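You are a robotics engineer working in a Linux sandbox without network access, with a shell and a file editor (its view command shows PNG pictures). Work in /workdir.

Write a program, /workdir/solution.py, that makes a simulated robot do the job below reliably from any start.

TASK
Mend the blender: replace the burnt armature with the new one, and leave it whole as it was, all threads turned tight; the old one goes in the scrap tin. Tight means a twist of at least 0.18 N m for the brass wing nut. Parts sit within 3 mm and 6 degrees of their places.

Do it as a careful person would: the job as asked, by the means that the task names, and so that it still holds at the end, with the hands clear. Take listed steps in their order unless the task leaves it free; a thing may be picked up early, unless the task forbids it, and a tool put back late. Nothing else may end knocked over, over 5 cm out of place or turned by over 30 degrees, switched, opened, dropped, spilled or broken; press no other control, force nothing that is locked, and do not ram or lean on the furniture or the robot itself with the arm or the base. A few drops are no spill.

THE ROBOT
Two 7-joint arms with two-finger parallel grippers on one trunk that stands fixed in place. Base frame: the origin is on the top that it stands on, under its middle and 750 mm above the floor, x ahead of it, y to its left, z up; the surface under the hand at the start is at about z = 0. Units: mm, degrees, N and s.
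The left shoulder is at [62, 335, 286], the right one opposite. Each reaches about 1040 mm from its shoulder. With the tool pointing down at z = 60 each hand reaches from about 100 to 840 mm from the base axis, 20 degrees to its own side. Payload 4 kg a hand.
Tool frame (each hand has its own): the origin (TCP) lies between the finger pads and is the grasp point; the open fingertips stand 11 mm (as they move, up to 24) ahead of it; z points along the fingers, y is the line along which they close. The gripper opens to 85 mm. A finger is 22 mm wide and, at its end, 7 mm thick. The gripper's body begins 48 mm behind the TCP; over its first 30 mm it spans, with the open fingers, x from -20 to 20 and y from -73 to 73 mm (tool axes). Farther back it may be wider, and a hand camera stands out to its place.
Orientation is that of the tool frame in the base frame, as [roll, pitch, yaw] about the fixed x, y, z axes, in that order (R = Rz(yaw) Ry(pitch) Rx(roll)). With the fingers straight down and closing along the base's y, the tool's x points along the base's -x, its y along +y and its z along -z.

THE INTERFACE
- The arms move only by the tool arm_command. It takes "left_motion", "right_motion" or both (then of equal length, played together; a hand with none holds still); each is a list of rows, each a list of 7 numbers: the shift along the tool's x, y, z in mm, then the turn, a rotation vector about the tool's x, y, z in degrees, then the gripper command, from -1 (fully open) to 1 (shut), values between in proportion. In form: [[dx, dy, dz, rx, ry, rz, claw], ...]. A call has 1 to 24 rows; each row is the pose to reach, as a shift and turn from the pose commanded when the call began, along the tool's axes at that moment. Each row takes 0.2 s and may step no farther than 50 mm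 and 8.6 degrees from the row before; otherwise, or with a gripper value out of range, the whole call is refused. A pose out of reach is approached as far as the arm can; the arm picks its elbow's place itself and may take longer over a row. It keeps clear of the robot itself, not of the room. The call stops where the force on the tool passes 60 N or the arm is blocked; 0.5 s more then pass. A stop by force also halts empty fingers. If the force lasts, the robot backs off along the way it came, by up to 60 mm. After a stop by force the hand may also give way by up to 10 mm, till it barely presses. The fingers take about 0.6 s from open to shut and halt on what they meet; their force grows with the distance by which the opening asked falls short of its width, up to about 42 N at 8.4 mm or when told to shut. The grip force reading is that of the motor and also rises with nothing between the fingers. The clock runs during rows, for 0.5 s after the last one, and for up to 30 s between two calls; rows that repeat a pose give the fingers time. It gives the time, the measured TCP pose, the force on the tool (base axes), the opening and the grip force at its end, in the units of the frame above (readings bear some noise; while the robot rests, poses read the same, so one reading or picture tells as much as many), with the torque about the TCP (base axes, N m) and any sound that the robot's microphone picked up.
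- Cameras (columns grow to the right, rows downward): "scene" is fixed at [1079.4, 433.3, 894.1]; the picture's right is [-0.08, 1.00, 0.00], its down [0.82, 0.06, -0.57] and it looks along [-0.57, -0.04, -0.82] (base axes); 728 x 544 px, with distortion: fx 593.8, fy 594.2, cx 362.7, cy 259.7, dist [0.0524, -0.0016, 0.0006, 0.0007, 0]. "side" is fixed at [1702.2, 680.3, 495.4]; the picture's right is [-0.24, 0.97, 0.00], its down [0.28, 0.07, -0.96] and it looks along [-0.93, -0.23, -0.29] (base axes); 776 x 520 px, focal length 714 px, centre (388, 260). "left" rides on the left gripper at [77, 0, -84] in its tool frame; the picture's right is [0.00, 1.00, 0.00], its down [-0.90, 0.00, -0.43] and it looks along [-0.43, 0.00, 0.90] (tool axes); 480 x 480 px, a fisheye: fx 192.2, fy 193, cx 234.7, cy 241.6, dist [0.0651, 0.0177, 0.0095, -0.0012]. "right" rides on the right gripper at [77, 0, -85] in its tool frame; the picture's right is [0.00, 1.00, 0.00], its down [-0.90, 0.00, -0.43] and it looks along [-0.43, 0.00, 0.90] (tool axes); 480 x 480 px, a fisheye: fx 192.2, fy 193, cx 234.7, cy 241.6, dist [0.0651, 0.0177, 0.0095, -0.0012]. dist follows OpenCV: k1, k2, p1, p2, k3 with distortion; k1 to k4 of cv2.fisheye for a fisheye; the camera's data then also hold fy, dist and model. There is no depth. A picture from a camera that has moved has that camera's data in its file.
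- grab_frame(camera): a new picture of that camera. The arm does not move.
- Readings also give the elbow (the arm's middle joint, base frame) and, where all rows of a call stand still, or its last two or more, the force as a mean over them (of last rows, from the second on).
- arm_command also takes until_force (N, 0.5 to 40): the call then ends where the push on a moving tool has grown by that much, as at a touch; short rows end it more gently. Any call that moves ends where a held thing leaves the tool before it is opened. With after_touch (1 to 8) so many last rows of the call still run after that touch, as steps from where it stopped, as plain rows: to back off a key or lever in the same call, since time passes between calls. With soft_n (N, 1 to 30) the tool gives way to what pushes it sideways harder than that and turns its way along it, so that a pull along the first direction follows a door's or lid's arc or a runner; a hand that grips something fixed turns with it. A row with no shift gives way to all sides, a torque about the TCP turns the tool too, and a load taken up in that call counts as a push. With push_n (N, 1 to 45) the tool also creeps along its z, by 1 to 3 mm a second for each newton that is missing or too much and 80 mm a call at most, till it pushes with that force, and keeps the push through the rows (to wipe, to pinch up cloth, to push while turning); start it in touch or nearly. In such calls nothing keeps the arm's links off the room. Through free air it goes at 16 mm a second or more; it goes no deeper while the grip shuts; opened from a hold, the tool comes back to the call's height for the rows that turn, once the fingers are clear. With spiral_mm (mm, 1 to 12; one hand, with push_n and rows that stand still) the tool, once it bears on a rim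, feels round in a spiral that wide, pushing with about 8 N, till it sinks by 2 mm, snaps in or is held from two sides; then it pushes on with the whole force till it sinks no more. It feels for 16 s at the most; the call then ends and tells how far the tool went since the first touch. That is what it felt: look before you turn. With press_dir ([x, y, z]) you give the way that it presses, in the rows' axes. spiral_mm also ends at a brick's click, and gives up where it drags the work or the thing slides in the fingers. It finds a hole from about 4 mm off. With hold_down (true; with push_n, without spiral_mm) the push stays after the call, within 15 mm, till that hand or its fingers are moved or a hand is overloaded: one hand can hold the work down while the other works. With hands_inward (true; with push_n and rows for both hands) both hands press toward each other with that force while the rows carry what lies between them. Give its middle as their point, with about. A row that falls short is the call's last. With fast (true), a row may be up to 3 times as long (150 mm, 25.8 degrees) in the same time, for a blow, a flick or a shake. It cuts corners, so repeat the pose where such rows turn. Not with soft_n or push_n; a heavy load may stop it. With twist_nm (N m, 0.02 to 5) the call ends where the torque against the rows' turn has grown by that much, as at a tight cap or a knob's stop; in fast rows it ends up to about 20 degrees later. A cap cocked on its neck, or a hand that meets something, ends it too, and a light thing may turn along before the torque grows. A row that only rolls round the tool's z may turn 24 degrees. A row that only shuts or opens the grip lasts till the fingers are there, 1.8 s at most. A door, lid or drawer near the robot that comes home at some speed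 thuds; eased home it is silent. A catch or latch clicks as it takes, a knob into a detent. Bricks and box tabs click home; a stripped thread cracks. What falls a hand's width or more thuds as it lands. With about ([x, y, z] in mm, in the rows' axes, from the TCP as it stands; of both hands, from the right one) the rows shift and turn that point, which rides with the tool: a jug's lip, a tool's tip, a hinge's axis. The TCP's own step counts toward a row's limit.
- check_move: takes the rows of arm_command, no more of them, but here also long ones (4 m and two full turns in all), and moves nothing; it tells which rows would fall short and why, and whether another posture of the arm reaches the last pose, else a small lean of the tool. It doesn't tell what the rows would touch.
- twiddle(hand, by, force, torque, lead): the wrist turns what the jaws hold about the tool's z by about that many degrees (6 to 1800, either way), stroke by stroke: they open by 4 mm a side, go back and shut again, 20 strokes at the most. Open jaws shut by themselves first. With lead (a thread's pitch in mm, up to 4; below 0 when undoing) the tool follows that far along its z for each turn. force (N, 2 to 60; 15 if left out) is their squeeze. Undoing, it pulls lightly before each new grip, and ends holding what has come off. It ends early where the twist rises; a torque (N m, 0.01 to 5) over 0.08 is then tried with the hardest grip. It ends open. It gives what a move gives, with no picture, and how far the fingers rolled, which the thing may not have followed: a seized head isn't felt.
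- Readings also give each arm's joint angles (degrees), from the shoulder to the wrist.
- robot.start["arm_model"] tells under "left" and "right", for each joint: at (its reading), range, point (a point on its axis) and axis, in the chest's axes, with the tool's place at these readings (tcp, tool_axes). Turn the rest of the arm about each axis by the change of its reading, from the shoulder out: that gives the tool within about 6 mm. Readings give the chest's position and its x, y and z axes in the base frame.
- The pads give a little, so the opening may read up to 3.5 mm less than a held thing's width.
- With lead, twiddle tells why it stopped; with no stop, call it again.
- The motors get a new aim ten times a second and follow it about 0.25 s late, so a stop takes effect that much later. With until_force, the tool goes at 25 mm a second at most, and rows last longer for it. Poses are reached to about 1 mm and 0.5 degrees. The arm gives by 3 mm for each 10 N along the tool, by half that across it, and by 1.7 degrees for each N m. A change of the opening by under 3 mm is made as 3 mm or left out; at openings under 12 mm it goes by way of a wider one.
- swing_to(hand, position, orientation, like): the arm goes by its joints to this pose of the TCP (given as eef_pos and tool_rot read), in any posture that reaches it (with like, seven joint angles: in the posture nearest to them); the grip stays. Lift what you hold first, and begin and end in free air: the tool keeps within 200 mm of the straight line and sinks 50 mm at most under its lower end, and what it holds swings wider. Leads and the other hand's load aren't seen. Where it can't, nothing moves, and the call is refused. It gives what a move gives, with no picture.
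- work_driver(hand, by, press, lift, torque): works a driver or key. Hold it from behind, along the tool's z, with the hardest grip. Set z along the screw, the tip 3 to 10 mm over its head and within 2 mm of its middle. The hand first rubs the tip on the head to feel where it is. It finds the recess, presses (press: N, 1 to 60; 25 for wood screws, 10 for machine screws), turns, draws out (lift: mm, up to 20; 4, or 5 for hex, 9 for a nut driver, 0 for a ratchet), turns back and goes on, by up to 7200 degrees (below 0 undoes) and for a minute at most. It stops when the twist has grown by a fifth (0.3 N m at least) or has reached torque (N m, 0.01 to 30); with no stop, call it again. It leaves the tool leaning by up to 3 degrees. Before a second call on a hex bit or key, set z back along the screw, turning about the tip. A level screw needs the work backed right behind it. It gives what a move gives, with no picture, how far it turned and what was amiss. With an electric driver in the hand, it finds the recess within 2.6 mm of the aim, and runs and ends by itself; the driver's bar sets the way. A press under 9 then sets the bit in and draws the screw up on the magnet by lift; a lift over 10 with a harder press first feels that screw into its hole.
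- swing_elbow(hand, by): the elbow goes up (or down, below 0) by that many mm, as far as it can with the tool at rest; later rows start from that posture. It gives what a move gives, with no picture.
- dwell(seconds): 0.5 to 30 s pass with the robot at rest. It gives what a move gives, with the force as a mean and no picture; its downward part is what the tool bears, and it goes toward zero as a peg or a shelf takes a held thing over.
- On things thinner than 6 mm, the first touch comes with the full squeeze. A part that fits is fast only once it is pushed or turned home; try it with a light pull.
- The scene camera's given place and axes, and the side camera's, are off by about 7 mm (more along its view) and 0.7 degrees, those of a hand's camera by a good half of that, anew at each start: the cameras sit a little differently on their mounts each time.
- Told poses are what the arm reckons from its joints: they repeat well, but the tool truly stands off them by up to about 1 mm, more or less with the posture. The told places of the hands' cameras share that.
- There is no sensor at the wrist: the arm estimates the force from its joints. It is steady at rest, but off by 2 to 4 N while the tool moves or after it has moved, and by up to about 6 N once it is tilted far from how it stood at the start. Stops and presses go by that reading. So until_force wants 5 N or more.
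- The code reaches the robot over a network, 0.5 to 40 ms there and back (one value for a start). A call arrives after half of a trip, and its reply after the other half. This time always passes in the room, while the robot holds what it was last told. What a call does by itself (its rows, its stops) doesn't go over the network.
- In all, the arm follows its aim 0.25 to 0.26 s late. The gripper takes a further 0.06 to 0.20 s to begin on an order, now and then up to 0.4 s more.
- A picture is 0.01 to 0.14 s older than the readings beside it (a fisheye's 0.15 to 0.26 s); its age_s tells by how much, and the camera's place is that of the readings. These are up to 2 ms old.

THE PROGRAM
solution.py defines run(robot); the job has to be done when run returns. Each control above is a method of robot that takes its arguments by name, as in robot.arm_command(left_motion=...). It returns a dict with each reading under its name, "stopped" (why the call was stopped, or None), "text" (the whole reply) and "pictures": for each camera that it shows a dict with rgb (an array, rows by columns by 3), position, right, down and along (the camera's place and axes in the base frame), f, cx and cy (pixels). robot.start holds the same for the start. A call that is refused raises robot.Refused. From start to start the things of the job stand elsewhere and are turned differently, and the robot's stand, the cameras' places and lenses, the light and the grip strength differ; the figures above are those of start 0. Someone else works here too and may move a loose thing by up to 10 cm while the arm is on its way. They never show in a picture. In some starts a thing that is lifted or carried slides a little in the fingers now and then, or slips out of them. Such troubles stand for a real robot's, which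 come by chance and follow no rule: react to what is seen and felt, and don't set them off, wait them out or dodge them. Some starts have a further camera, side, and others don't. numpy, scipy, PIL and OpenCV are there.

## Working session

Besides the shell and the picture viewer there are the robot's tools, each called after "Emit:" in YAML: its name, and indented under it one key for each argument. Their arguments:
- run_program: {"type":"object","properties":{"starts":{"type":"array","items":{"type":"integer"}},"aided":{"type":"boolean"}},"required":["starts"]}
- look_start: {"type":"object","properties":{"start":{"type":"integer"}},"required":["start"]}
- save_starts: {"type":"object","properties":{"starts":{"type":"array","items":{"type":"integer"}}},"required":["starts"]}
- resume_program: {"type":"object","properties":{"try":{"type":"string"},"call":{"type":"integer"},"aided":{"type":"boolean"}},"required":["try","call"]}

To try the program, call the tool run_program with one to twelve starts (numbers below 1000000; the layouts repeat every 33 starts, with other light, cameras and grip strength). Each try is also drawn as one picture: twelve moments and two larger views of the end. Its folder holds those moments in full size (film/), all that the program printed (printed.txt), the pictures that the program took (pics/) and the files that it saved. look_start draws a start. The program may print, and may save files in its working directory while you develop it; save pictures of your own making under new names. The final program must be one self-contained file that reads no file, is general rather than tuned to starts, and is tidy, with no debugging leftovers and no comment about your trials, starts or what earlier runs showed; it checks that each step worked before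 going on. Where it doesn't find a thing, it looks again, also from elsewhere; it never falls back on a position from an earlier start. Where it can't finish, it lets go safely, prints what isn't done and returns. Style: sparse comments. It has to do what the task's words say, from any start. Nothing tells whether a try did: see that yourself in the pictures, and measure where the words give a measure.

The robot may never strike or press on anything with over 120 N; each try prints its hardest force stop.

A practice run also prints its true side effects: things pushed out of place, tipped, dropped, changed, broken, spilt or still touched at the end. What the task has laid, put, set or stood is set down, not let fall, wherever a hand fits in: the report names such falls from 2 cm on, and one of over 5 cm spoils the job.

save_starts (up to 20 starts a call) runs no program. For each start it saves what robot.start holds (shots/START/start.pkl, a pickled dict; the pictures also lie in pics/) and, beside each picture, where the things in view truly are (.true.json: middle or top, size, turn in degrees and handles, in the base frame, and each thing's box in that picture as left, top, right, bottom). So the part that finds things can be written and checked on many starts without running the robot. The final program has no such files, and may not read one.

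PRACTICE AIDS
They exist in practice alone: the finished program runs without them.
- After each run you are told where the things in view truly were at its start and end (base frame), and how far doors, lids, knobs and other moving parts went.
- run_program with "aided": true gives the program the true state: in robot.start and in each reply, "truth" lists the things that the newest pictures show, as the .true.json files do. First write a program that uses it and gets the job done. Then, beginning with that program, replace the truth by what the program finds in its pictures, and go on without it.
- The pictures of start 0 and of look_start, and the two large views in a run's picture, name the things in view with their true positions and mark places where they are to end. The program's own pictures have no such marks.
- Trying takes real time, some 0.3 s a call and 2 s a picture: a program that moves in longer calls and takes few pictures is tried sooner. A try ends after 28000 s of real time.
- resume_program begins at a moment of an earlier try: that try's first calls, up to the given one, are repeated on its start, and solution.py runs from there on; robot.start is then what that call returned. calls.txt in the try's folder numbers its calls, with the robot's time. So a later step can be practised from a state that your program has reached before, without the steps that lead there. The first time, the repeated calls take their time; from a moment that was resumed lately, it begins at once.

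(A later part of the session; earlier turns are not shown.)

```bash
cd /workdir && wc -l dev/main.py && sed -n 1,420p dev/main.py
```

```text
1339 dev/main.py
"""Replaces the burnt armature of a blender motor, with the left arm and its hand camera."""

from collections import namedtuple
from contextlib import suppress
from itertools import islice, product

import cv2
import numpy as np
from scipy import ndimage
from scipy.optimize import least_squares
from scipy.spatial.transform import Rotation

UP = np.array([0.0, 0.0, 1.0])
UPRIGHT = np.zeros(3)
SHOULDER = np.array([60.0, 330.0, 286.0])
UPPER_ARM, FOREARM, HAND_LENGTH = 421, 315, 309.5
WRIST_NEAR, WRIST_REACH = 255, 712
PRESSING_REACH = 24.3
SURVEY_Z = 340
HOVER_Z = 200
CARRY_Z = 172
CELL = 5
MAX_LEAN = 62  # with the camera on top, the gripper's body then still clears the bench
OUTWARD = 38  # with a leaned wrist farther round to the side, the elbow swings out into unseen room
SLIDE = 17  # a part may hang this much lower in the fingers than it was gripped
LIGHT, FIRM = 2.5, 9  # by how much the opening asked falls short of a part's width
PITCH = 1.0
THREAD = 6.0
PUSH_FIT = 10
WING_LEAD = 22.5  # the fingers then lie on flats of the nut's hub and against its wings
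TIGHT_NM = 0.55  # well over the 0.18 N m asked, as the wrist's estimate is rough


class Stuck(Exception):
    """A step can't be done."""


class Slipped(Exception):
    """The held part has left the fingers."""


# Geometry

def turn(yaw):
    return Rotation.from_euler('z', yaw, degrees=True).as_matrix()


def heading(yaw):
    return turn(yaw)[:, 0]


def bearing(vector):
    return np.degrees(np.arctan2(vector[1], vector[0]))


def nearest(angle, to, period):
    return angle + period * round((to - angle) / period)


def apart(a, b):
    return np.linalg.norm((a - b)[..., :2], axis=-1)


def at_height(point, z):
    return np.array([point[0], point[1], z], float)


def leaning(toward, by):
    return np.cross(UP, heading(toward)) * by


def tool_axes(yaw, lean=UPRIGHT):
    return Rotation.from_rotvec(lean, degrees=True).as_matrix() @ turn(yaw) @ np.diag([-1.0, 1.0, -1.0])


def fingertip(opening):
    return np.sqrt(55 ** 2 - (opening / 2 - 7) ** 2) - 31


def dip(opening, axes):
    """How far the fingers' lowest corner lies under the point midway between their tips."""
    return 11 * abs(axes[2, 0]) + (opening / 2 + 7) * abs(axes[2, 1])


def in_reach(tcp, axes):
    return WRIST_NEAR < np.linalg.norm(tcp - HAND_LENGTH * axes[:, 2] - SHOULDER) < WRIST_REACH


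def grid(centre, cells, step):
    ticks = np.arange(-cells, cells + 1) * step
    return centre + np.stack([*np.meshgrid(ticks, ticks), np.zeros((len(ticks), len(ticks)))], -1)


def box(xs, ys, zs):
    return np.array([[x, y, z] for x in xs for y in ys for z in zs], float)


def slab(x, y, low, high):
    return box((-x, x), (-y, y), (low, high))


def drum(radius, low, high, x=0):
    return np.array([at_height(radius * heading(a), z) + [x, 0, 0] for a in range(0, 360, 15) for z in (low, high)])


def underside(opening):
    """Points on the fingers, the gripper's body, its camera and the wrist, in the tool frame."""
    y, z = opening / 2, fingertip(opening)
    half = np.r_[box((-11, 0, 11), (y, y + 7), (z,)),
                 box((-13, 0, 13), (y + 16,), (z - 15,)),
                 box((-18, 0, 18), (y + 28,), (z - 38,)),
                 box((-20, 0, 20), (y / 2 + 48,), (-30,)),
                 box((-20, 0, 20), np.linspace(0, 73, 6), (-48,)),
                 box((-45, 45, 62, 79, 96), (0, 16), (-72,)),
                 box((-45, 45, 65, 85, 105), (0, 25, 50), (-135,)),
                 box((-50, 0, 50), (0, 50), range(-170, -360, -35))]
    return np.r_[half, half * [1, -1, 1]]


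# Colours, from log ratios that are zero on the bench's wood: red R/G, yellow G/B, bright G

def ramp(x, none, full):
    return np.clip((x - none) / (full - none), 0, 1).astype('f4')


def wood(red, yellow, bright):
    return ramp(np.hypot(red, yellow), 0.2, 0.1)


def paper(red, yellow, bright):
    return (ramp(red + yellow, -0.15, -0.3) * ramp(bright, 0, 0.1) + 1 - wood(red, yellow, bright)) / 2


def blue(red, yellow, bright):
    return ramp(2 * red + yellow, -0.75, -1.0)


def bluish(red, yellow, bright):
    return ramp(red + yellow, -0.25, -0.7)


def grey(red, yellow, bright):
    return ramp(red + yellow, -0.1, -0.3) * (1 - blue(red, yellow, bright))


def dull(red, yellow, bright):
    return grey(red, yellow, bright) * ramp(bright, 0.3, 0.1)


def light_grey(red, yellow, bright):
    return grey(red, yellow, bright) * ramp(bright, -1, -0.4)


def black(red, yellow, bright):
    return ramp(red + yellow + bright, -0.6, -1.2) * ramp(red + yellow, -0.05, -0.2) * (1 - blue(red, yellow, bright))


def dark(red, yellow, bright):
    return ramp(bright, -0.35, -0.55)


def pale(red, yellow, bright):
    return ramp(2 * red + yellow + bright, -1.6, 0)


def glint(red, yellow, bright):
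    return ramp(red, -0.03, -0.09) * ramp(yellow, -0.28, -0.15) * ramp(bright, 0.15, 0.3)


def brass(red, yellow, bright):
    return np.minimum(ramp(yellow, 0.05, 0.3) * ramp(red, 0.35, 0.2) + glint(red, yellow, bright), 1)


def brass_on_steel(red, yellow, bright):
    return np.minimum(ramp(yellow, -0.15, 0.35) * ramp(red, 0.35, 0.2) + glint(red, yellow, bright), 1)


def scarlet(red, yellow, bright):
    return ramp(red, 0.2, 0.7) * ramp(yellow, 0.25, 0.05)


def copper(red, yellow, bright):
    return ramp(red + yellow, 0.2, 0.6) * ramp(yellow, -0.05, 0.1)


# The things: a look is a colour and convex pieces, drawn in order, with a margin that lacks the colour

SOLID, HOLE, EITHER = 1, 2, 3
Look = namedtuple('Look', 'colour margin symmetry pieces')
WING_NUT = [(drum(6.6, 0, 8), SOLID)] + [(box((5 * s, 13.7 * s), (-1.6, 1.6), (5, 13.2)), SOLID) for s in (-1, 1)]
PLATE = Look(bluish, 12, 180, [(slab(75, 55, 0, 8), SOLID), (slab(46, 35, 8, 84), EITHER),
                               (slab(48, 13, 84, 138), EITHER), (drum(17, 130, 165), EITHER)])
BOLT = Look(pale, 3.5, 0, [(drum(4.8, 8, 10), SOLID)])
FITTED_NUT = Look(brass_on_steel, 3.5, 180, WING_NUT + [(drum(2.8, 8, 13), HOLE)])
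TIN = Look(dull, 8, 90, [(slab(40, 40, 0, 80), EITHER), (slab(40, 40, 60, 80), SOLID)])
SHEET = np.array([[x, 193 * up - 96.5, 265 * up] for up in (0, 0.42, 1) for x in (-210, 210)])
LEAFLET = Look(paper, 25, 360, [(SHEET, EITHER), (SHEET[:4], SOLID)])
BOLTS = box((-64, 64), (-44, 44), (0,))
STUD_X = 34
STATOR_TOP, STUD_TOP, SHAFT_TOP = 84, 137, 158
TIN_FLOOR = 4

# seat: height of the part's foot on the motor; grip: height of the TCP over that foot
Kind = namedtuple('Kind', 'seat grip width opening radius height look tilt lean', defaults=(0, 0))
COUPLER = Kind(143, 26.5, 32.8, 48, 17, 24, Look(black, 4, 0, [(drum(15.8, 0, 19.2), SOLID)]))
SLINGER = Kind(132.7, 25.5, 26.3, 42, 14, 10, Look(scarlet, 4, 0, [(drum(14, 0, 9.5), SOLID), (drum(5, 10, 10), EITHER)]))
NUT = Kind(124, 26.5, 12.9, 22, 14, 15, Look(brass, 4, 180, WING_NUT + [(drum(3, 8, 8), EITHER)]))
BRACKET = Kind(84, 56, 26, 42, 45, 49, Look(light_grey, 3.5, 180, [
    (slab(43, 13, 39, 40), SOLID), (drum(3.3, 40, 40, STUD_X), HOLE), (drum(3.3, 40, 40, -STUD_X), HOLE),
    (drum(12, 40, 49), EITHER), (drum(12, 49, 49), SOLID), (drum(4.3, 49, 49), HOLE)]))
FAN = Kind(96, 34, 16.8, 34, 24, 19, Look(light_grey, 4, 0, [(drum(23.5, 0, 2), SOLID), (drum(8.5, 0, 19), EITHER)]))
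ARMATURE = Kind(22, 123, 8, 30, 21, 136, Look(copper, 4, 0, [
    (drum(21, 20, 56), EITHER), (drum(17.5, 62, 68), SOLID), (drum(13, 74, 74), EITHER),
    (drum(6, 75, 76), HOLE), (drum(4, 76, 136), EITHER)]))
PLATE_TOP, BLOCK_FLOOR, BLOCK_TOP = 8, 10, 24


def rests_of(colour, pieces, tilts, lean, handle, depth, width, rolls=(0,), aside=0):
    """The ways in which a part lies when tilted about y, each as a kind of its own.

    The fingers close along y, at the height handle of the part's axis or aside of it, and reach past by depth;
    they have to take it with that lean to turn it upright.
    """
    kinds = []
    for tilt, roll in [(tilt, roll) for tilt in tilts for roll in rolls if abs(tilt) == 90 or not roll]:
        axes = Rotation.from_euler('zy', [90 + roll, tilt], degrees=True).as_matrix()
        points = np.concatenate([piece for piece, _ in pieces]) @ axes.T
        foot = -at_height(axes @ [aside, 0, handle], points[:, 2].min())
        look = Look(colour, 3.5, 360, [(piece @ axes.T + foot, role) for piece, role in pieces])
        grip = foot[2] + handle * axes[2, 2] - depth + fingertip(width)
        radius = np.ptp(points[:, 1]) / 2
        kinds.append(Kind(None, grip, width, width + 16, radius, np.ptp(points[:, 2]), look, tilt, lean))
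    return kinds


LOOSE_NUT = [(drum(6.6, 0, 8), SOLID)] + [
    (np.array([[s * x, y, z] for x, z in ((4.5, 7), (12.5, 4.3), (14.7, 13), (6.7, 15.5)) for y in (-1.6, 1.6)]), SOLID)
    for s in (-1, 1)]
LOOSE_COUPLER = [(drum(16, 0, 18), SOLID)] + [
    (box((8, 15.5), (-1.5, 1.5), (18, 24)) @ turn(yaw), SOLID) for yaw in range(0, 360, 60)]
LOOSE_BRACKET = [(slab(43, 13, 36, 40), SOLID), (drum(11.5, 33, 49), SOLID)] + [
    (drum(6.5, 0, 36, x), SOLID) for x in (-STUD_X, STUD_X)]
COUPLER_RESTS = rests_of(black, LOOSE_COUPLER, (0, -90, -180), -30, 10, 6, 32.6, rolls=(-20, 0, 20))
SLINGER_RESTS = rests_of(scarlet, [(drum(14, 0, 10), SOLID)], (0, -90), -30, 5, 5, 28)
NUT_RESTS = (rests_of(brass, LOOSE_NUT, (0, -90, -180), 0, 10, 6, 28, rolls=(-20, 0, 20))
             + rests_of(brass, LOOSE_NUT, (-128,), -38, -1, 11, 28))
BRACKET_RESTS = (rests_of(light_grey, LOOSE_BRACKET, (0, -80), -22, 51, 7, 24)
                 + rests_of(light_grey, LOOSE_BRACKET, (-180,), -30, 14, 7, 13, aside=STUD_X))
FAN_RESTS = rests_of(light_grey, [(drum(17, 2, 9), EITHER), (drum(23.5, 0, 2), SOLID), (drum(8.4, 0, 19), SOLID)],
                     (0, -139, -180), -30, 1, 8, 47)

Sighting = namedtuple('Sighting', 'score place yaw')


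def best(sightings):
    return max(sightings, key=lambda one: one.score)


class Part:
    def __init__(self, name, kind, rests=(), offset=0):
        self.name, self.kind, self.rests, self.offset = name, kind, rests, offset
        self.rest = kind  # the way it stands or lies
        self.place = None
        self.yaw = 0.0
        self.lift = 0.0  # how far a nut has come up its thread
        self.loose = False  # it has been off the motor

    def note(self, sighting):
        self.place = sighting.place
        if self.rest.look.symmetry:
            self.yaw = nearest(sighting.yaw, self.yaw, self.rest.look.symmetry)

    def outline(self, yaw):
        points = np.concatenate([piece for piece, _ in self.rest.look.pieces]) @ turn(yaw).T * [1.1, 1.1, 0]
        return np.r_[points, points + self.rest.height * UP]


class Finder:
    def match(self, look, place, yaws, reach, step):
        """Where within reach of the place, and at which of the yaws, the outline fits best."""
        slack = round(reach / step)
        hits, in_sight = self.evidence(look, place, yaws, slack, step)
        scores = np.sum(hits / np.maximum(in_sight, 0.4), 0) - 1
        k, row, column = np.unravel_index(scores.argmax(), scores.shape)
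        return Sighting(float(scores.max()), place + np.array([column - slack, row - slack, 0]) * step, yaws[k])

    def locate(self, look, place, reach, step):
        rough = self.match(look, place, range(0, look.symmetry or 1, 10), reach, 3 * step)
        yaws = rough.yaw + (np.arange(-8, 8.1, min(2 * step, 2)) if look.symmetry else np.zeros(1))
        return self.match(look, rough.place, yaws, 8 * step, step)

    def search(self, looks, centre, reach, step):
        """Likely places over a wide area, best first."""
        found, distinct = [], []
        for look, tile in product(looks, grid(centre, round(reach / 80), 80).reshape(-1, 3)):
            rough = self.match(look, tile, range(0, look.symmetry or 1, 15), 42, 2 * step)
            if rough.score > 0.15:
                found.append(self.match(look, rough.place, rough.yaw + np.array([-5, 0, 5]), 6 * step, step))
        for one in sorted(found, key=lambda one: -one.score):
            if one.score > 0.25 and all(apart(one.place, other.place) > 20 for other in distinct):
                distinct.append(one)
        return distinct


class View(Finder):
    """A picture with its camera; mount corrects the camera's given place and axes."""

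    def __init__(self, picture, mount=(0,) * 6):
        self.picture, self.mount = picture, np.array(mount, float)
        light = np.log(picture['rgb'].astype('f4') + 6)
        some = cv2.resize(light, None, fx=0.25, fy=0.25, interpolation=cv2.INTER_AREA).reshape(-1, 3)
        some = some[some.mean(1) >= np.percentile(some.mean(1), 35)]
        warmth = some[:, 0] - some[:, 2]
        cut = np.percentile(warmth, [10, 95]).mean()
        for _ in range(5):
            cut = (np.median(warmth[warmth >= cut]) + np.median(warmth[warmth <= cut])) / 2
        bench = some[warmth >= cut]
        self.light = light - np.median(bench - bench[:, 1:2], 0) - np.median(bench[:, 1])
        self.clear = np.ones(light.shape[:2], 'f4')
        if picture.get('model') == 'fisheye':
            rows, columns = np.indices(self.clear.shape)
            self.clear[np.hypot(columns - picture['cx'], rows - picture['cy']) > len(light) / 2 - 10] = 0

    def camera(self, mount=None):
        mount = self.mount if mount is None else mount
        axes = np.c_[self.picture['right'], self.picture['down'], self.picture['along']]
        tilt = Rotation.from_rotvec(mount[3:], degrees=True).as_matrix()
        return self.picture['position'] + axes @ mount[:3], axes @ tilt

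    def pixels(self, points, mount=None):
        picture = self.picture
        eye, axes = self.camera(mount)
        rays = (points - eye) @ axes
        radius = np.hypot(rays[..., 0], rays[..., 1]) + 1e-9
        angle = np.arctan2(radius, rays[..., 2])
        bend = list(picture.get('dist', ()))
        if picture.get('model') != 'fisheye':
            angle, bend = np.tan(np.minimum(angle, 0.9)), bend[:2]
        scale = angle * np.polyval(bend[::-1] + [1], angle ** 2) / radius
        focal = [picture['f'], picture.get('fy', picture['f'])]
        return rays[..., :2] * scale[..., None] * focal + [picture['cx'], picture['cy']]

    def hide(self, points):
        cv2.fillConvexPoly(self.clear, cv2.convexHull(np.int32(self.pixels(points) * 16)), 0, shift=4)

    def sample(self, colour, points):
        """How much each point has of the colour, and whether it is in clear sight."""
        pixels = self.pixels(points).astype('f4')
        r, g, b = cv2.split(cv2.remap(self.light, pixels, None, cv2.INTER_CUBIC))
        return colour(r - g, g - b, g), cv2.remap(self.clear, pixels, None, cv2.INTER_LINEAR)

    def evidence(self, look, place, yaws, slack, step):
        """The shares of the outline and of its margin that look right, and that are in sight, by yaw and shift."""
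        eye = self.camera()[0]
        solids = [piece for piece, role in look.pieces if role == SOLID]
        middle = place + UP * np.mean([piece[:, 2].mean() for piece in solids])

        def cast(piece, yaw):
            rays = place + piece @ turn(yaw).T - eye
            return (eye + rays * (middle[2] - eye[2]) / rays[:, 2:] - middle)[:, :2] / step

        half = int(max(np.abs(cast(piece, yaw)).max() for piece in solids for yaw in yaws) + look.margin / step + 4)
        amount, clear = self.sample(look.colour, grid(middle, half + slack, step))
        shares = np.zeros((2, 2, len(yaws), 2 * slack + 1, 2 * slack + 1), 'f4')
        for k, yaw in enumerate(yaws):
            roles = np.zeros((2 * half + 1,) * 2, 'u1')
            for piece, role in look.pieces:
                cv2.fillConvexPoly(roles, cv2.convexHull(np.int32((cast(piece, yaw) + half) * 16 + 0.5)), role, shift=4)
            inside = roles == SOLID
            gap = cv2.distanceTransform(np.uint8(~inside), cv2.DIST_L2, 5) * step
            margin = ~inside & (gap <= look.margin) & (roles != EITHER)
            for z, (zone, wanted) in enumerate([(inside, amount), (margin, 1 - amount)]):
                weight = cv2.GaussianBlur(np.float32(zone / max(zone.sum(), 1)), (0, 0), 0.4 / step)
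                shares[:, z, k] = [cv2.matchTemplate(layer, weight, cv2.TM_CCORR) for layer in (wanted * clear, clear)]
        return shares


class Views(list, Finder):
    """Several views that judge together."""

    def evidence(self, *guess):
        return np.mean([view.evidence(*guess) for view in self], 0)


def motor_candidates(view):
    """Blue patches within reach that have wood all round them."""
    cells = grid(at_height(SHOULDER, 8), 170, CELL)
    radius = apart(grid(UPRIGHT, 24, CELL), UPRIGHT)
    merit = np.float32(apart(cells, SHOULDER) < WRIST_REACH)
    for colour, ring in ((blue, (radius > 30) & (radius < 85)), (wood, (radius > 95) & (radius < 120))):
        merit *= cv2.filter2D(np.prod(view.sample(colour, cells), 0), -1, ring / ring.sum())
    found = []
    for _ in range(3):
        spot = cells.reshape(-1, 3)[merit.argmax()]
        one = view.locate(PLATE, at_height(spot, 0), 60, 1.5)
        found.append(one._replace(score=one.score * np.sqrt(max(merit.max(), 0))))
        merit[apart(cells, spot) < 120] = 0
    return found


def hidden(eye, point, height, x, y):
    crossing = point + (eye - point) * (height - point[2]) / (eye[2] - point[2])
    return abs(crossing[0]) < x and abs(crossing[1]) < y


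def motor_marks(view, motor, reach, nuts=()):
    """The plate's bolts and the fitted nuts, each as (view, point on the motor, pixel)."""
    eye = (view.camera()[0] - motor.place) @ turn(motor.yaw)
    marks = []
    for point in BOLTS:
        if not hidden(eye, point + 9 * UP, 84, 49, 40):
            one = view.match(BOLT, motor.place + turn(motor.yaw) @ point, [0], reach, 0.2)
            if one.score > 0.1:
                marks.append((view, point + 9 * UP, view.pixels(one.place + 9 * UP)))
    for nut in nuts:
        point = np.array([nut.offset, 0, NUT.seat])
        if eye[2] < 320 and not hidden(eye, point + 5 * UP, 160, 26, 26):
            one = view.locate(FITTED_NUT, motor.place + turn(motor.yaw) @ point, reach, 0.25)
            if one.score > 0.25:
                marks.append((view, point + 8 * UP, view.pixels(one.place + 8 * UP)))
```

```bash
cd /workdir && sed -n 420,860p dev/main.py
```

```text
                marks.append((view, point + 8 * UP, view.pixels(one.place + 8 * UP)))
    return marks


def adjust(marks, motor, mount, trust):
    """Fits the motor's pose and the camera's mount to the marks; the score is the misfit in pixels."""
    def misfit(x):
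        errors = [view.pixels(at_height(x, 0) + turn(x[2]) @ point, x[3:]) - pixel for view, point, pixel in marks]
        return np.concatenate(errors + [(x[3:] - mount) * np.repeat([0.05, 0.4], 3) * trust])

    fit = least_squares(misfit, np.r_[motor.place[:2], motor.yaw, mount], loss='soft_l1', f_scale=0.5)
    spread = np.median(np.abs(fit.fun[:-6])) if len(marks) >= 5 else np.inf
    return Sighting(spread, at_height(fit.x, 0), fit.x[2]), fit.x[3:]


class Bench:
    """A map round the motor: where the wood is bare and how high the leaflet stands."""

    def __init__(self, centre, views):
        self.cells = grid(centre, 110, CELL)
        wooden = np.max([np.prod(view.sample(wood, self.cells), 0) for view in views], 0) > 0.5
        patches = ndimage.label(ndimage.binary_opening(wooden, iterations=3))[0]
        self.bare = patches == 1 + np.bincount(patches.ravel(), minlength=2)[1:].argmax()
        self.top = ndimage.binary_dilation(ndimage.binary_closing(self.bare, iterations=14), iterations=8)
        leaflet = best(views.match(LEAFLET, centre + 290 * heading(yaw + 90), yaw + np.arange(-20, 21, 10), 130, 10)
                       for yaw in range(0, 360, 45))
        for reach in (50, 15):
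            leaflet = views.match(LEAFLET, leaflet.place, leaflet.yaw + np.arange(-12, 13, 2), reach, reach / 8)
        x, y, _ = np.moveaxis((self.cells - leaflet.place) @ turn(leaflet.yaw), -1, 0)
        self.ground = np.interp(y, (-100, 100), (0, 280)) * (abs(x) < 215) * (y < 105) * (leaflet.score > 0.55)
        self.canopy = widened(self.ground, 25)

    def read(self, layer, points):
        index = np.clip(np.int32(np.round((points - self.cells[0, 0]) / CELL)), 0, len(layer) - 1)
        return layer[index[..., 1], index[..., 0]]

    def heights(self, solids):
        heights = self.ground.copy()
        for points in solids:
            footprint = np.zeros(heights.shape, 'u1')
            outline = np.int32((points - self.cells[0, 0])[:, :2] / CELL * 16)
            cv2.fillConvexPoly(footprint, cv2.convexHull(outline), 1, shift=4)
            heights = np.maximum(heights, footprint * float(points[:, 2].max()))
        return heights

    def clearance(self, heights, tcp, axes, opening):
        points = tcp + underside(opening) @ axes.T
        below = self.read(heights, points)
        return np.min(points[:, 2] - below - 3 * (below > 1))


def widened(heights, by):
    return ndimage.maximum_filter(heights, footprint=apart(grid(UPRIGHT, by // CELL, CELL), UPRIGHT) <= by + 1)


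Aim = namedtuple('Aim', 'at yaw lean opening')


class Arm:
    """The left arm, led by poses in the base frame; the yaw runs on unwrapped, like the wrist."""

    def __init__(self, robot):
        self.robot, self.reply = robot, robot.start
        self.commanded_axes = self.axes
        self.aim = Aim(self.position, self.read('tool_rot')[2] + 180, UPRIGHT, 85)
        self.first_middle = self.aim.yaw + self.read('joint angles')[6]
        self.load = None
        self.adrift = True

    def read(self, name):
        return np.array(self.reply['left_' + name], float)

    @property
    def position(self):
        return self.read('eef_pos')

    @property
    def axes(self):
        return Rotation.from_euler('xyz', self.read('tool_rot'), degrees=True).as_matrix()

    def middle(self, place):
        """The yaw at which the wrist is in the middle of its range over that place."""
        return nearest(bearing(SHOULDER - place), self.first_middle, 360)

    @staticmethod
    def leg(start, step=25, spin=8, hold=0, **changes):
        end = start._replace(**changes)
        swing = abs(end.yaw - start.yaw) + np.linalg.norm(end.lean - start.lean)
        count = max(1, int(np.ceil(max(np.linalg.norm(end.at - start.at) / step, swing / spin) - 1e-6)))
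        return [Aim(*(a + (b - a) * k / count for a, b in zip(start[:3], end[:3])), end.opening)
                for k in range(1, count + 1)] + [end] * hold

    def go(self, until_force=None, twist_nm=None, **leg):
        return self.play([leg], until_force=until_force, twist_nm=twist_nm)

    def path(self, legs):
        aims = [self.aim]
        for leg in legs:
            aims += self.leg(aims[-1], **leg)
        return aims[1:]

    def rows(self, aims):
        inverse, rows = self.commanded_axes.T, []
        for aim in aims:
            spin = Rotation.from_matrix(inverse @ tool_axes(aim.yaw, aim.lean)).as_rotvec(degrees=True)
            if rows and np.linalg.norm(spin - rows[-1][3:6]) > 180:
                spin *= 1 - 360 / np.linalg.norm(spin)
            rows.append(np.r_[inverse @ (aim.at - self.aim.at), spin, 1 - 2 * aim.opening / 85].tolist())
        return rows

    def reaches(self, legs):
        aims = self.path([dict(leg, step=150, spin=30) for leg in legs])
        return 'fall short' not in self.robot.check_move(left_motion=self.rows(aims))['text']

    def play(self, legs, **limits):
        """Runs the legs; False if the arm was stopped or fell short."""
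        aims = self.path(legs)
        limits = {name: limit for name, limit in limits.items() if limit}
        return all(self.send(aims[i:i + 24], limits) for i in range(0, len(aims), 24))

    def send(self, aims, limits):
        start = self.aim
        self.reply = self.robot.arm_command(left_motion=self.rows(aims), **limits)
        self.aim = end = aims[-1]
        self.commanded_axes = tool_axes(end.yaw, end.lean)
        stopped = self.reply['stopped']
        short = 'out of reach' in self.reply['text']
        self.adrift = self.adrift or bool(stopped) or short
        arrived = not stopped and not (short and np.linalg.norm(self.position - end.at) > 2)
        if stopped and "row's line" in stopped:
            way = end.at - start.at
            self.aim = end._replace(at=start.at + way * (way @ (self.position - start.at)) / (way @ way + 1e-9))
        elif not arrived:
            self.commanded_axes = self.axes
            yaw = nearest(bearing(-self.axes[:, 0]), (start.yaw + end.yaw) / 2, 360)
            lean = Rotation.from_matrix(self.axes @ tool_axes(yaw).T).as_rotvec(degrees=True)
            self.aim = Aim(self.position, yaw, lean if np.linalg.norm(lean - end.lean) > 1.5 else end.lean, end.opening)
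        if self.load and (self.read('grasp_force') < 3 or self.read('opening') < 2 or 'left the tool' in (stopped or '')):
            self.load = None
            raise Slipped('a part has slipped out of the fingers')
        return arrived

    def settle(self):
        """After a stop the commanded pose is known only roughly; this makes it exact again."""
        axes = tool_axes(self.aim.yaw, self.aim.lean)
        if self.adrift:
            with suppress(self.robot.Refused):
                self.reply = self.robot.swing_to(
                    hand='left', position=self.aim.at.tolist(), like=self.read('joint angles').tolist(),
                    orientation=Rotation.from_matrix(axes).as_euler('xyz', degrees=True).tolist())
                self.commanded_axes, self.adrift = axes, False

    def raise_elbow(self):
        """Turning the wrist makes the elbow drift sideways, toward the wall or the trunk."""
        wrist = self.position - HAND_LENGTH * self.axes[:, 2]
        if abs((self.read('elbow') - SHOULDER) @ heading(bearing(wrist - SHOULDER) + 90)) > 120:
            with suppress(self.robot.Refused):
                self.reply = self.robot.swing_elbow(hand='left', by=300)
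                self.adrift = True
        self.settle()

    def twist(self):
        return self.read('wrist_torque')[2]


class Repair:
    def __init__(self, robot):
        self.robot, self.arm = robot, Arm(robot)
        self.mount = np.zeros(6)
        self.motor = self.tin = self.block = self.bench = self.survey = None
        self.nuts = [Part('first wing nut', NUT, NUT_RESTS, STUD_X), Part('second wing nut', NUT, NUT_RESTS, -STUD_X)]
        self.covers = [Part('jar coupler', COUPLER, COUPLER_RESTS), Part('water slinger', SLINGER, SLINGER_RESTS),
                       *self.nuts, Part('top bracket', BRACKET, BRACKET_RESTS), Part('cooling fan', FAN, FAN_RESTS)]
        self.burnt, self.new = Part('burnt armature', ARMATURE), Part('new armature', ARMATURE)
        self.obstacles = {}
        self.shifts = 0  # how often the motor was found out of its place
        self.offsets = []  # where along the tool's x the parts are seen as they come off the motor

    def steps(self):
        return ([('find the motor', self.find_motor, ()), ('find the tin', self.find_tin, ()),
                 ('find the new armature', self.find_spare, ())]
                + [('take off the ' + part.name, self.take_off, (part,)) for part in self.covers]
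                + [('put the burnt armature in the tin', self.take_off, (self.burnt,))]
                + [('fit the ' + part.name, self.put_on, (part,)) for part in [self.new] + self.covers[::-1]])

    # Looking

    def look(self):
        arm = self.arm
        arm.settle()
        arm.go(hold=1)
        view = View(self.robot.grab_frame(camera='left')['pictures']['left'], self.mount)
        y, z = arm.read('opening') / 2, fingertip(arm.read('opening'))
        finger = (box((-12.5, 12.5), (y - 1, y + 9.5), (z + 1, z - 40)),
                  np.r_[box((-12.5, 12.5), (y, y + 13), (z - 3,)), box((-16, 16), (y, y + 22), (z - 40,))],
                  np.r_[box((-16, 16), (y, y + 26), (z - 32,)), box((-22, 22), (0, 75), (-48, -78))])
        in_the_way = [piece * [1, side, 1] for piece in finger for side in (-1, 1)]
        if arm.load and arm.load.kind is ARMATURE:
            in_the_way.append(drum(23, 50, 110))
        for piece in in_the_way:
            view.hide(arm.position + piece @ arm.axes.T)
        return view

    def viewpoint(self, place, yaw, z):
        """The point over the place at height z, or as much higher as the things around demand."""
        if self.bench:
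            heights = widened(self.heights(), 15)
            while self.bench.clearance(heights, self.above(place, z), tool_axes(yaw), self.arm.aim.opening) < 4:
                z += 5
        return self.above(place, z)

    def look_from(self, place, yaw, z):
        point = self.viewpoint(place, yaw, z)
        self.travel(point, yaw, point[2])
        return self.look()

    def look_round(self, place, z, aside=0):
        """Views from four sides, beginning with the nearest yaw; a side that is blocked is left out."""
        middle = self.arm.middle(place)
        first = nearest(self.motor.yaw, middle + 135, 90)
        yaws = np.clip(first - np.arange(4) * 90, middle - 142, middle + 142)
        sides = [(place - aside * heading(yaw), yaw, z) for yaw in (yaws if self.arm.aim.yaw > middle else yaws[::-1])]
        return Views(self.look_from(*side) for side in sides if self.viewpoint(*side)[2] <= SURVEY_Z)

    def mask(self, views, sought):
        for view, solid in product(views, self.solids(sought, self.burnt)):
            view.hide(solid)

    def find_motor(self):
        self.rest_right_hand()
        home = self.arm.position
        pictures = self.robot.start['pictures'].values()
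        for sweep in (0, 30, -30, None):
            found = [one for picture in pictures for one in motor_candidates(View(picture))]
            tried = []
            for one in sorted(found, key=lambda one: -one.score):
                if one.score > 0.03 and all(apart(one.place, other) > 60 for other in tried):
                    tried.append(one.place)
                    if self.measure_motor(one):
                        return
            if sweep is not None:
                place = SHOULDER + 520 * heading(bearing(home - SHOULDER) + sweep)
                self.travel(place, self.arm.middle(place), SURVEY_Z)
                pictures = [self.look().picture, self.robot.grab_frame(camera='scene')['pictures']['scene']]
        raise Stuck('the motor is nowhere to be seen')

    def measure_motor(self, guess):
        """Fits the motor's pose from all sides, and the first time the hand camera's mount with it."""
        first = self.bench is None
        self.travel(guess.place, self.arm.middle(guess.place) + 90, SURVEY_Z)
        rough = self.look().locate(PLATE, guess.place, 120, 1.5)
        if rough.score < 0.5:
            return False
        self.motor = rough._replace(yaw=nearest(rough.yaw, self.arm.middle(rough.place) if first else guess.yaw, 180))
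        high = self.look_round(rough.place, SURVEY_Z)
        plates = [view.locate(PLATE, rough.place, 30, 1) for view in high]
        marks = [(view, point, view.pixels(one.place + turn(nearest(one.yaw, self.motor.yaw, 180)) @ point))
                 for view, one in zip(high, plates) for point in BOLTS]
        trust = 1 if first else 100
        motor, mount = adjust(marks, self.motor, self.mount, trust)
        views = list(high)
        for reach in (7, 5, 3):
            for view in views:
                view.mount = mount
            marks = [mark for view in views for mark in motor_marks(view, motor, reach, self.nuts if first else ())]
            motor, mount = adjust(marks, motor, self.mount, trust)
            if motor.score > 0.7:
                return False
            if len(views) == len(high):
                views += self.look_round(motor.place, self.carry_height() - 10 * first)
        self.motor, self.mount = motor, mount
        self.survey, self.bench = high, Bench(motor.place, high)
        return True

    def check_motor(self):
        """Whether the motor still stands where it was measured; if not, it is measured anew."""
        view = self.look()
        errors = [np.linalg.norm(view.pixels(self.on_motor(*point)) - pixel)
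                  for _, point, pixel in motor_marks(view, self.motor, 5)]
        per_mm = view.picture['f'] / view.camera()[0][2]
        if len(errors) >= 2 and np.median(errors) < 1.5 * per_mm:
            return True
        self.shifts += 1
        if self.shifts > 5:
            raise Stuck('the motor does not stay put')
        if not any(self.measure_motor(self.motor) for _ in range(2)):
            raise Stuck('the motor has moved and is not to be seen')
        return False

    def sightings(self, sought, looks, around, step, survey=()):
        """Likely places of a thing on the bench: in the survey, then from more and more places."""
        def views():
            yield from survey
            for side in (None, 0, 180, 90, 270):
                place = around if side is None else self.motor.place + 170 * heading(self.motor.yaw + side)
                yaw = self.arm.middle(place)
                pose = place + 60 * heading(yaw), yaw, max(self.carry_height(), 240)
                if self.viewpoint(*pose)[2] <= SURVEY_Z:
                    view = self.look_from(*pose)
                    self.mask([view], sought)
                    yield view

        tried = []
        for count, view in enumerate(views()):
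            found = view.search(looks, around, 400 if survey or count else 240, step)
            for one in islice((one for one in found if self.bench.read(self.bench.top, one.place)), 3):
                if all(apart(one.place, other) > 15 for other in tried):
                    tried.append(one.place)
                    yield one

    def from_plate(self, place):
        return np.max(np.abs((place - self.motor.place) @ turn(self.motor.yaw))[:2] - (75, 55))

    def find_tin(self):
        around, survey = (self.tin.place, ()) if self.tin else (self.motor.place, [self.survey])
        self.obstacles.pop('tin', None)
        for one in self.sightings(self.burnt, [TIN], around, 2, survey):
            if one.score > 0.58 and self.from_plate(one.place) > 0:
                self.tin = one
                self.obstacles['tin'] = one.place + slab(44, 44, 0, 82) @ turn(one.yaw).T
                self.obstacles[self.burnt] = one.place + drum(70, 100, 125)
                return
        raise Stuck('the scrap tin is nowhere to be seen')

    def find_spare(self):
        first = self.obstacles.pop('block', None) is None
        around = self.motor.place + BLOCK_FLOOR * UP if first else self.block
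        for one in self.sightings(self.new, [ARMATURE.look], around, 1, [self.survey] if first else ()):
            if one.score > 0.45 and self.from_plate(one.place) > 0 and apart(one.place, SHOULDER) < 820:
                yaw = self.arm.middle(one.place)
                view = self.look_from(one.place + 40 * heading(yaw), yaw, HOVER_Z)
                close = view.locate(ARMATURE.look, one.place, 15, 0.5)
                if close.score > 0.6:
                    self.block = self.new.place = close.place
                    self.new.yaw = self.motor.yaw
                    self.obstacles['block'] = at_height(self.block, 0) + drum(30, 0, BLOCK_TOP - 3)
                    return
        raise Stuck('the new armature is not to be seen in its block')

    def find(self, part):
        """Finds where a stray part is and how it rests."""
        kind, z = part.kind, 48 + max(2 * part.kind.radius, part.kind.height)
        self.arm.go(at=self.above(self.arm.aim.at, max(self.arm.aim.at[2], HOVER_Z), self.arm.aim.lean))
        self.arm.go(opening=85)
        for one in self.sightings(part, [rest.look for rest in part.rests], at_height(part.place, 0), 1):
            views = apart(one.place, SHOULDER) < 850 and self.look_round(one.place, z, 0.3 * z)
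            if not views:
                continue
            self.mask(views, part)
            floors = {0, PLATE_TOP * (self.from_plate(one.place) < 12), BLOCK_TOP * (apart(one.place, self.block) < 50)}
            guesses = list(product(part.rests, floors))
            seen = [views.locate(rest.look, at_height(one.place, floor), z / 3, 0.5) for rest, floor in guesses]
            rest, one = guesses[np.argmax([one.score for one in seen])][0], best(seen)
            if one.score > (0.33 if kind is NUT else 0.42):
                part.rest = rest if rest.tilt else kind
                return part.note(one if rest.tilt else one._replace(yaw=one.yaw + 90))
        raise Stuck(f'the {part.name} is nowhere to be seen')

    def seen_in_hand(self, part, lead):
        """How far the held part is off along the tool's x."""
        view = self.look()
        foot = self.arm.position + part.kind.grip * self.arm.axes[:, 2]
        one = view.match(part.kind.look, foot, [self.arm.aim.yaw - lead * (part.kind is NUT)], 6, 0.2)
        return (one.place - foot) @ self.arm.axes[:, 0] if one.score > 0.4 else np.inf

    # Planning

    def on_motor(self, x, y, z):
        return self.motor.place + turn(self.motor.yaw) @ [x, y, z]

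    def seat(self, part):
        return self.on_motor(part.offset, 0, part.kind.seat + part.kind.grip)

    def stroke(self):
        """The yaws between which the wrist turns a nut; at both, the fingers pass beside the shaft."""
        wanted = self.arm.middle(self.motor.place) - 90
        low = nearest(self.motor.yaw, wanted, 180)
        low += np.clip(wanted - low, -WING_LEAD, WING_LEAD)
        return low, low + 180

    def carry_height(self):
        return max(HOVER_Z, CARRY_Z + self.arm.load.kind.grip) if self.arm.load else HOVER_Z

    def solids(self, *without):
        body = (slab(48, 42, 30, 92), slab(49, 15, 84, 140), drum(17, 140, 168))
        parts = [part for part in self.covers + [self.new] if part not in without and part.place is not None]
        return ([self.motor.place + piece @ turn(self.motor.yaw).T for piece in body]
                + [solid for key, solid in self.obstacles.items() if key not in without]
                + [part.place + part.outline(part.yaw) for part in parts])

    def heights(self, without=None, low_things=True):
        solids = self.solids(without)
        if low_things:
            solids.append(self.motor.place + slab(75, 55, 0, 13) @ turn(self.motor.yaw).T)
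            if self.block is not None:
                solids.append(at_height(self.block, 0) + drum(43, 0, BLOCK_TOP))
        return self.bench.heights(solids)

    def free_spot(self, part, options):
        """A bare, roomy place near the motor, and the pose to set the part down in.

        Each option lists poses that all have to fit, as yaw and lean: to set it down, then to take it again.
        """
        arm, cells, heights = self.arm, self.bench.cells, self.heights(part)
        free = self.bench.bare & (heights < 1)
        room = ndimage.distance_transform_edt(free) * CELL - part.rest.radius
        stretch = apart(cells, SHOULDER)
        merit = np.minimum(room, 40) - 0.1 * apart(cells, self.motor.place) - 0.2 * np.maximum(stretch - 600, 0)
        usable = (room > 8) & (stretch < 690) & (stretch > 280)
        spots = cells[usable][np.argsort(-merit[usable])][::3]
        for margin in (15, 5):
            wide = widened(heights, margin)
            for spot, poses in product(spots, options):
                yaw, lean = poses[0]
                if (abs(yaw - arm.middle(spot)) < 112
                        and self.bench.read(free, spot + part.outline(part.yaw + yaw - arm.aim.yaw)).all()
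                        and all(self.fits(part.rest, spot, *pose, wide) for pose in poses)):
                    return spot, yaw, lean
        raise Stuck(f'there is no room on the bench for the {part.name}')

    def fits(self, rest, place, yaw, lean, heights):
        axes = tool_axes(yaw, lean)
        tcp = self.grip_point(rest, place, axes)
        if not (abs(yaw - self.arm.middle(place)) < 160 and in_reach(tcp + 45 * UP, axes)
                and self.bench.clearance(heights, tcp, axes, rest.opening) > -1):
            return False
        wrist = tcp - HAND_LENGTH * axes[:, 2]
        bent = np.linalg.norm(wrist - FOREARM * axes[:, 2] - SHOULDER) > UPPER_ARM + 30  # a straight wrist may flip
        return not lean.any() or (bent and bearing(wrist - SHOULDER) < OUTWARD
                                  and self.bench.read(heights, grid(wrist, 10, 10)).max() < wrist[2] - 50
                                  and self.arm.reaches(self.route(tcp, yaw, lean)))

    @staticmethod
    def grip_point(kind, place, axes):
        reach = fingertip(kind.width)
        return place + UP * max(kind.grip - reach, dip(kind.opening, axes) + 1) - reach * axes[:, 2]

    def grips(self, part, period):
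        """Yaws and leans to take the part with: first upright and with room to spare."""
        rest = part.rest
        yaws = part.yaw - WING_LEAD * (rest is NUT) + np.array(sorted(range(-720, 721, period), key=abs))
```

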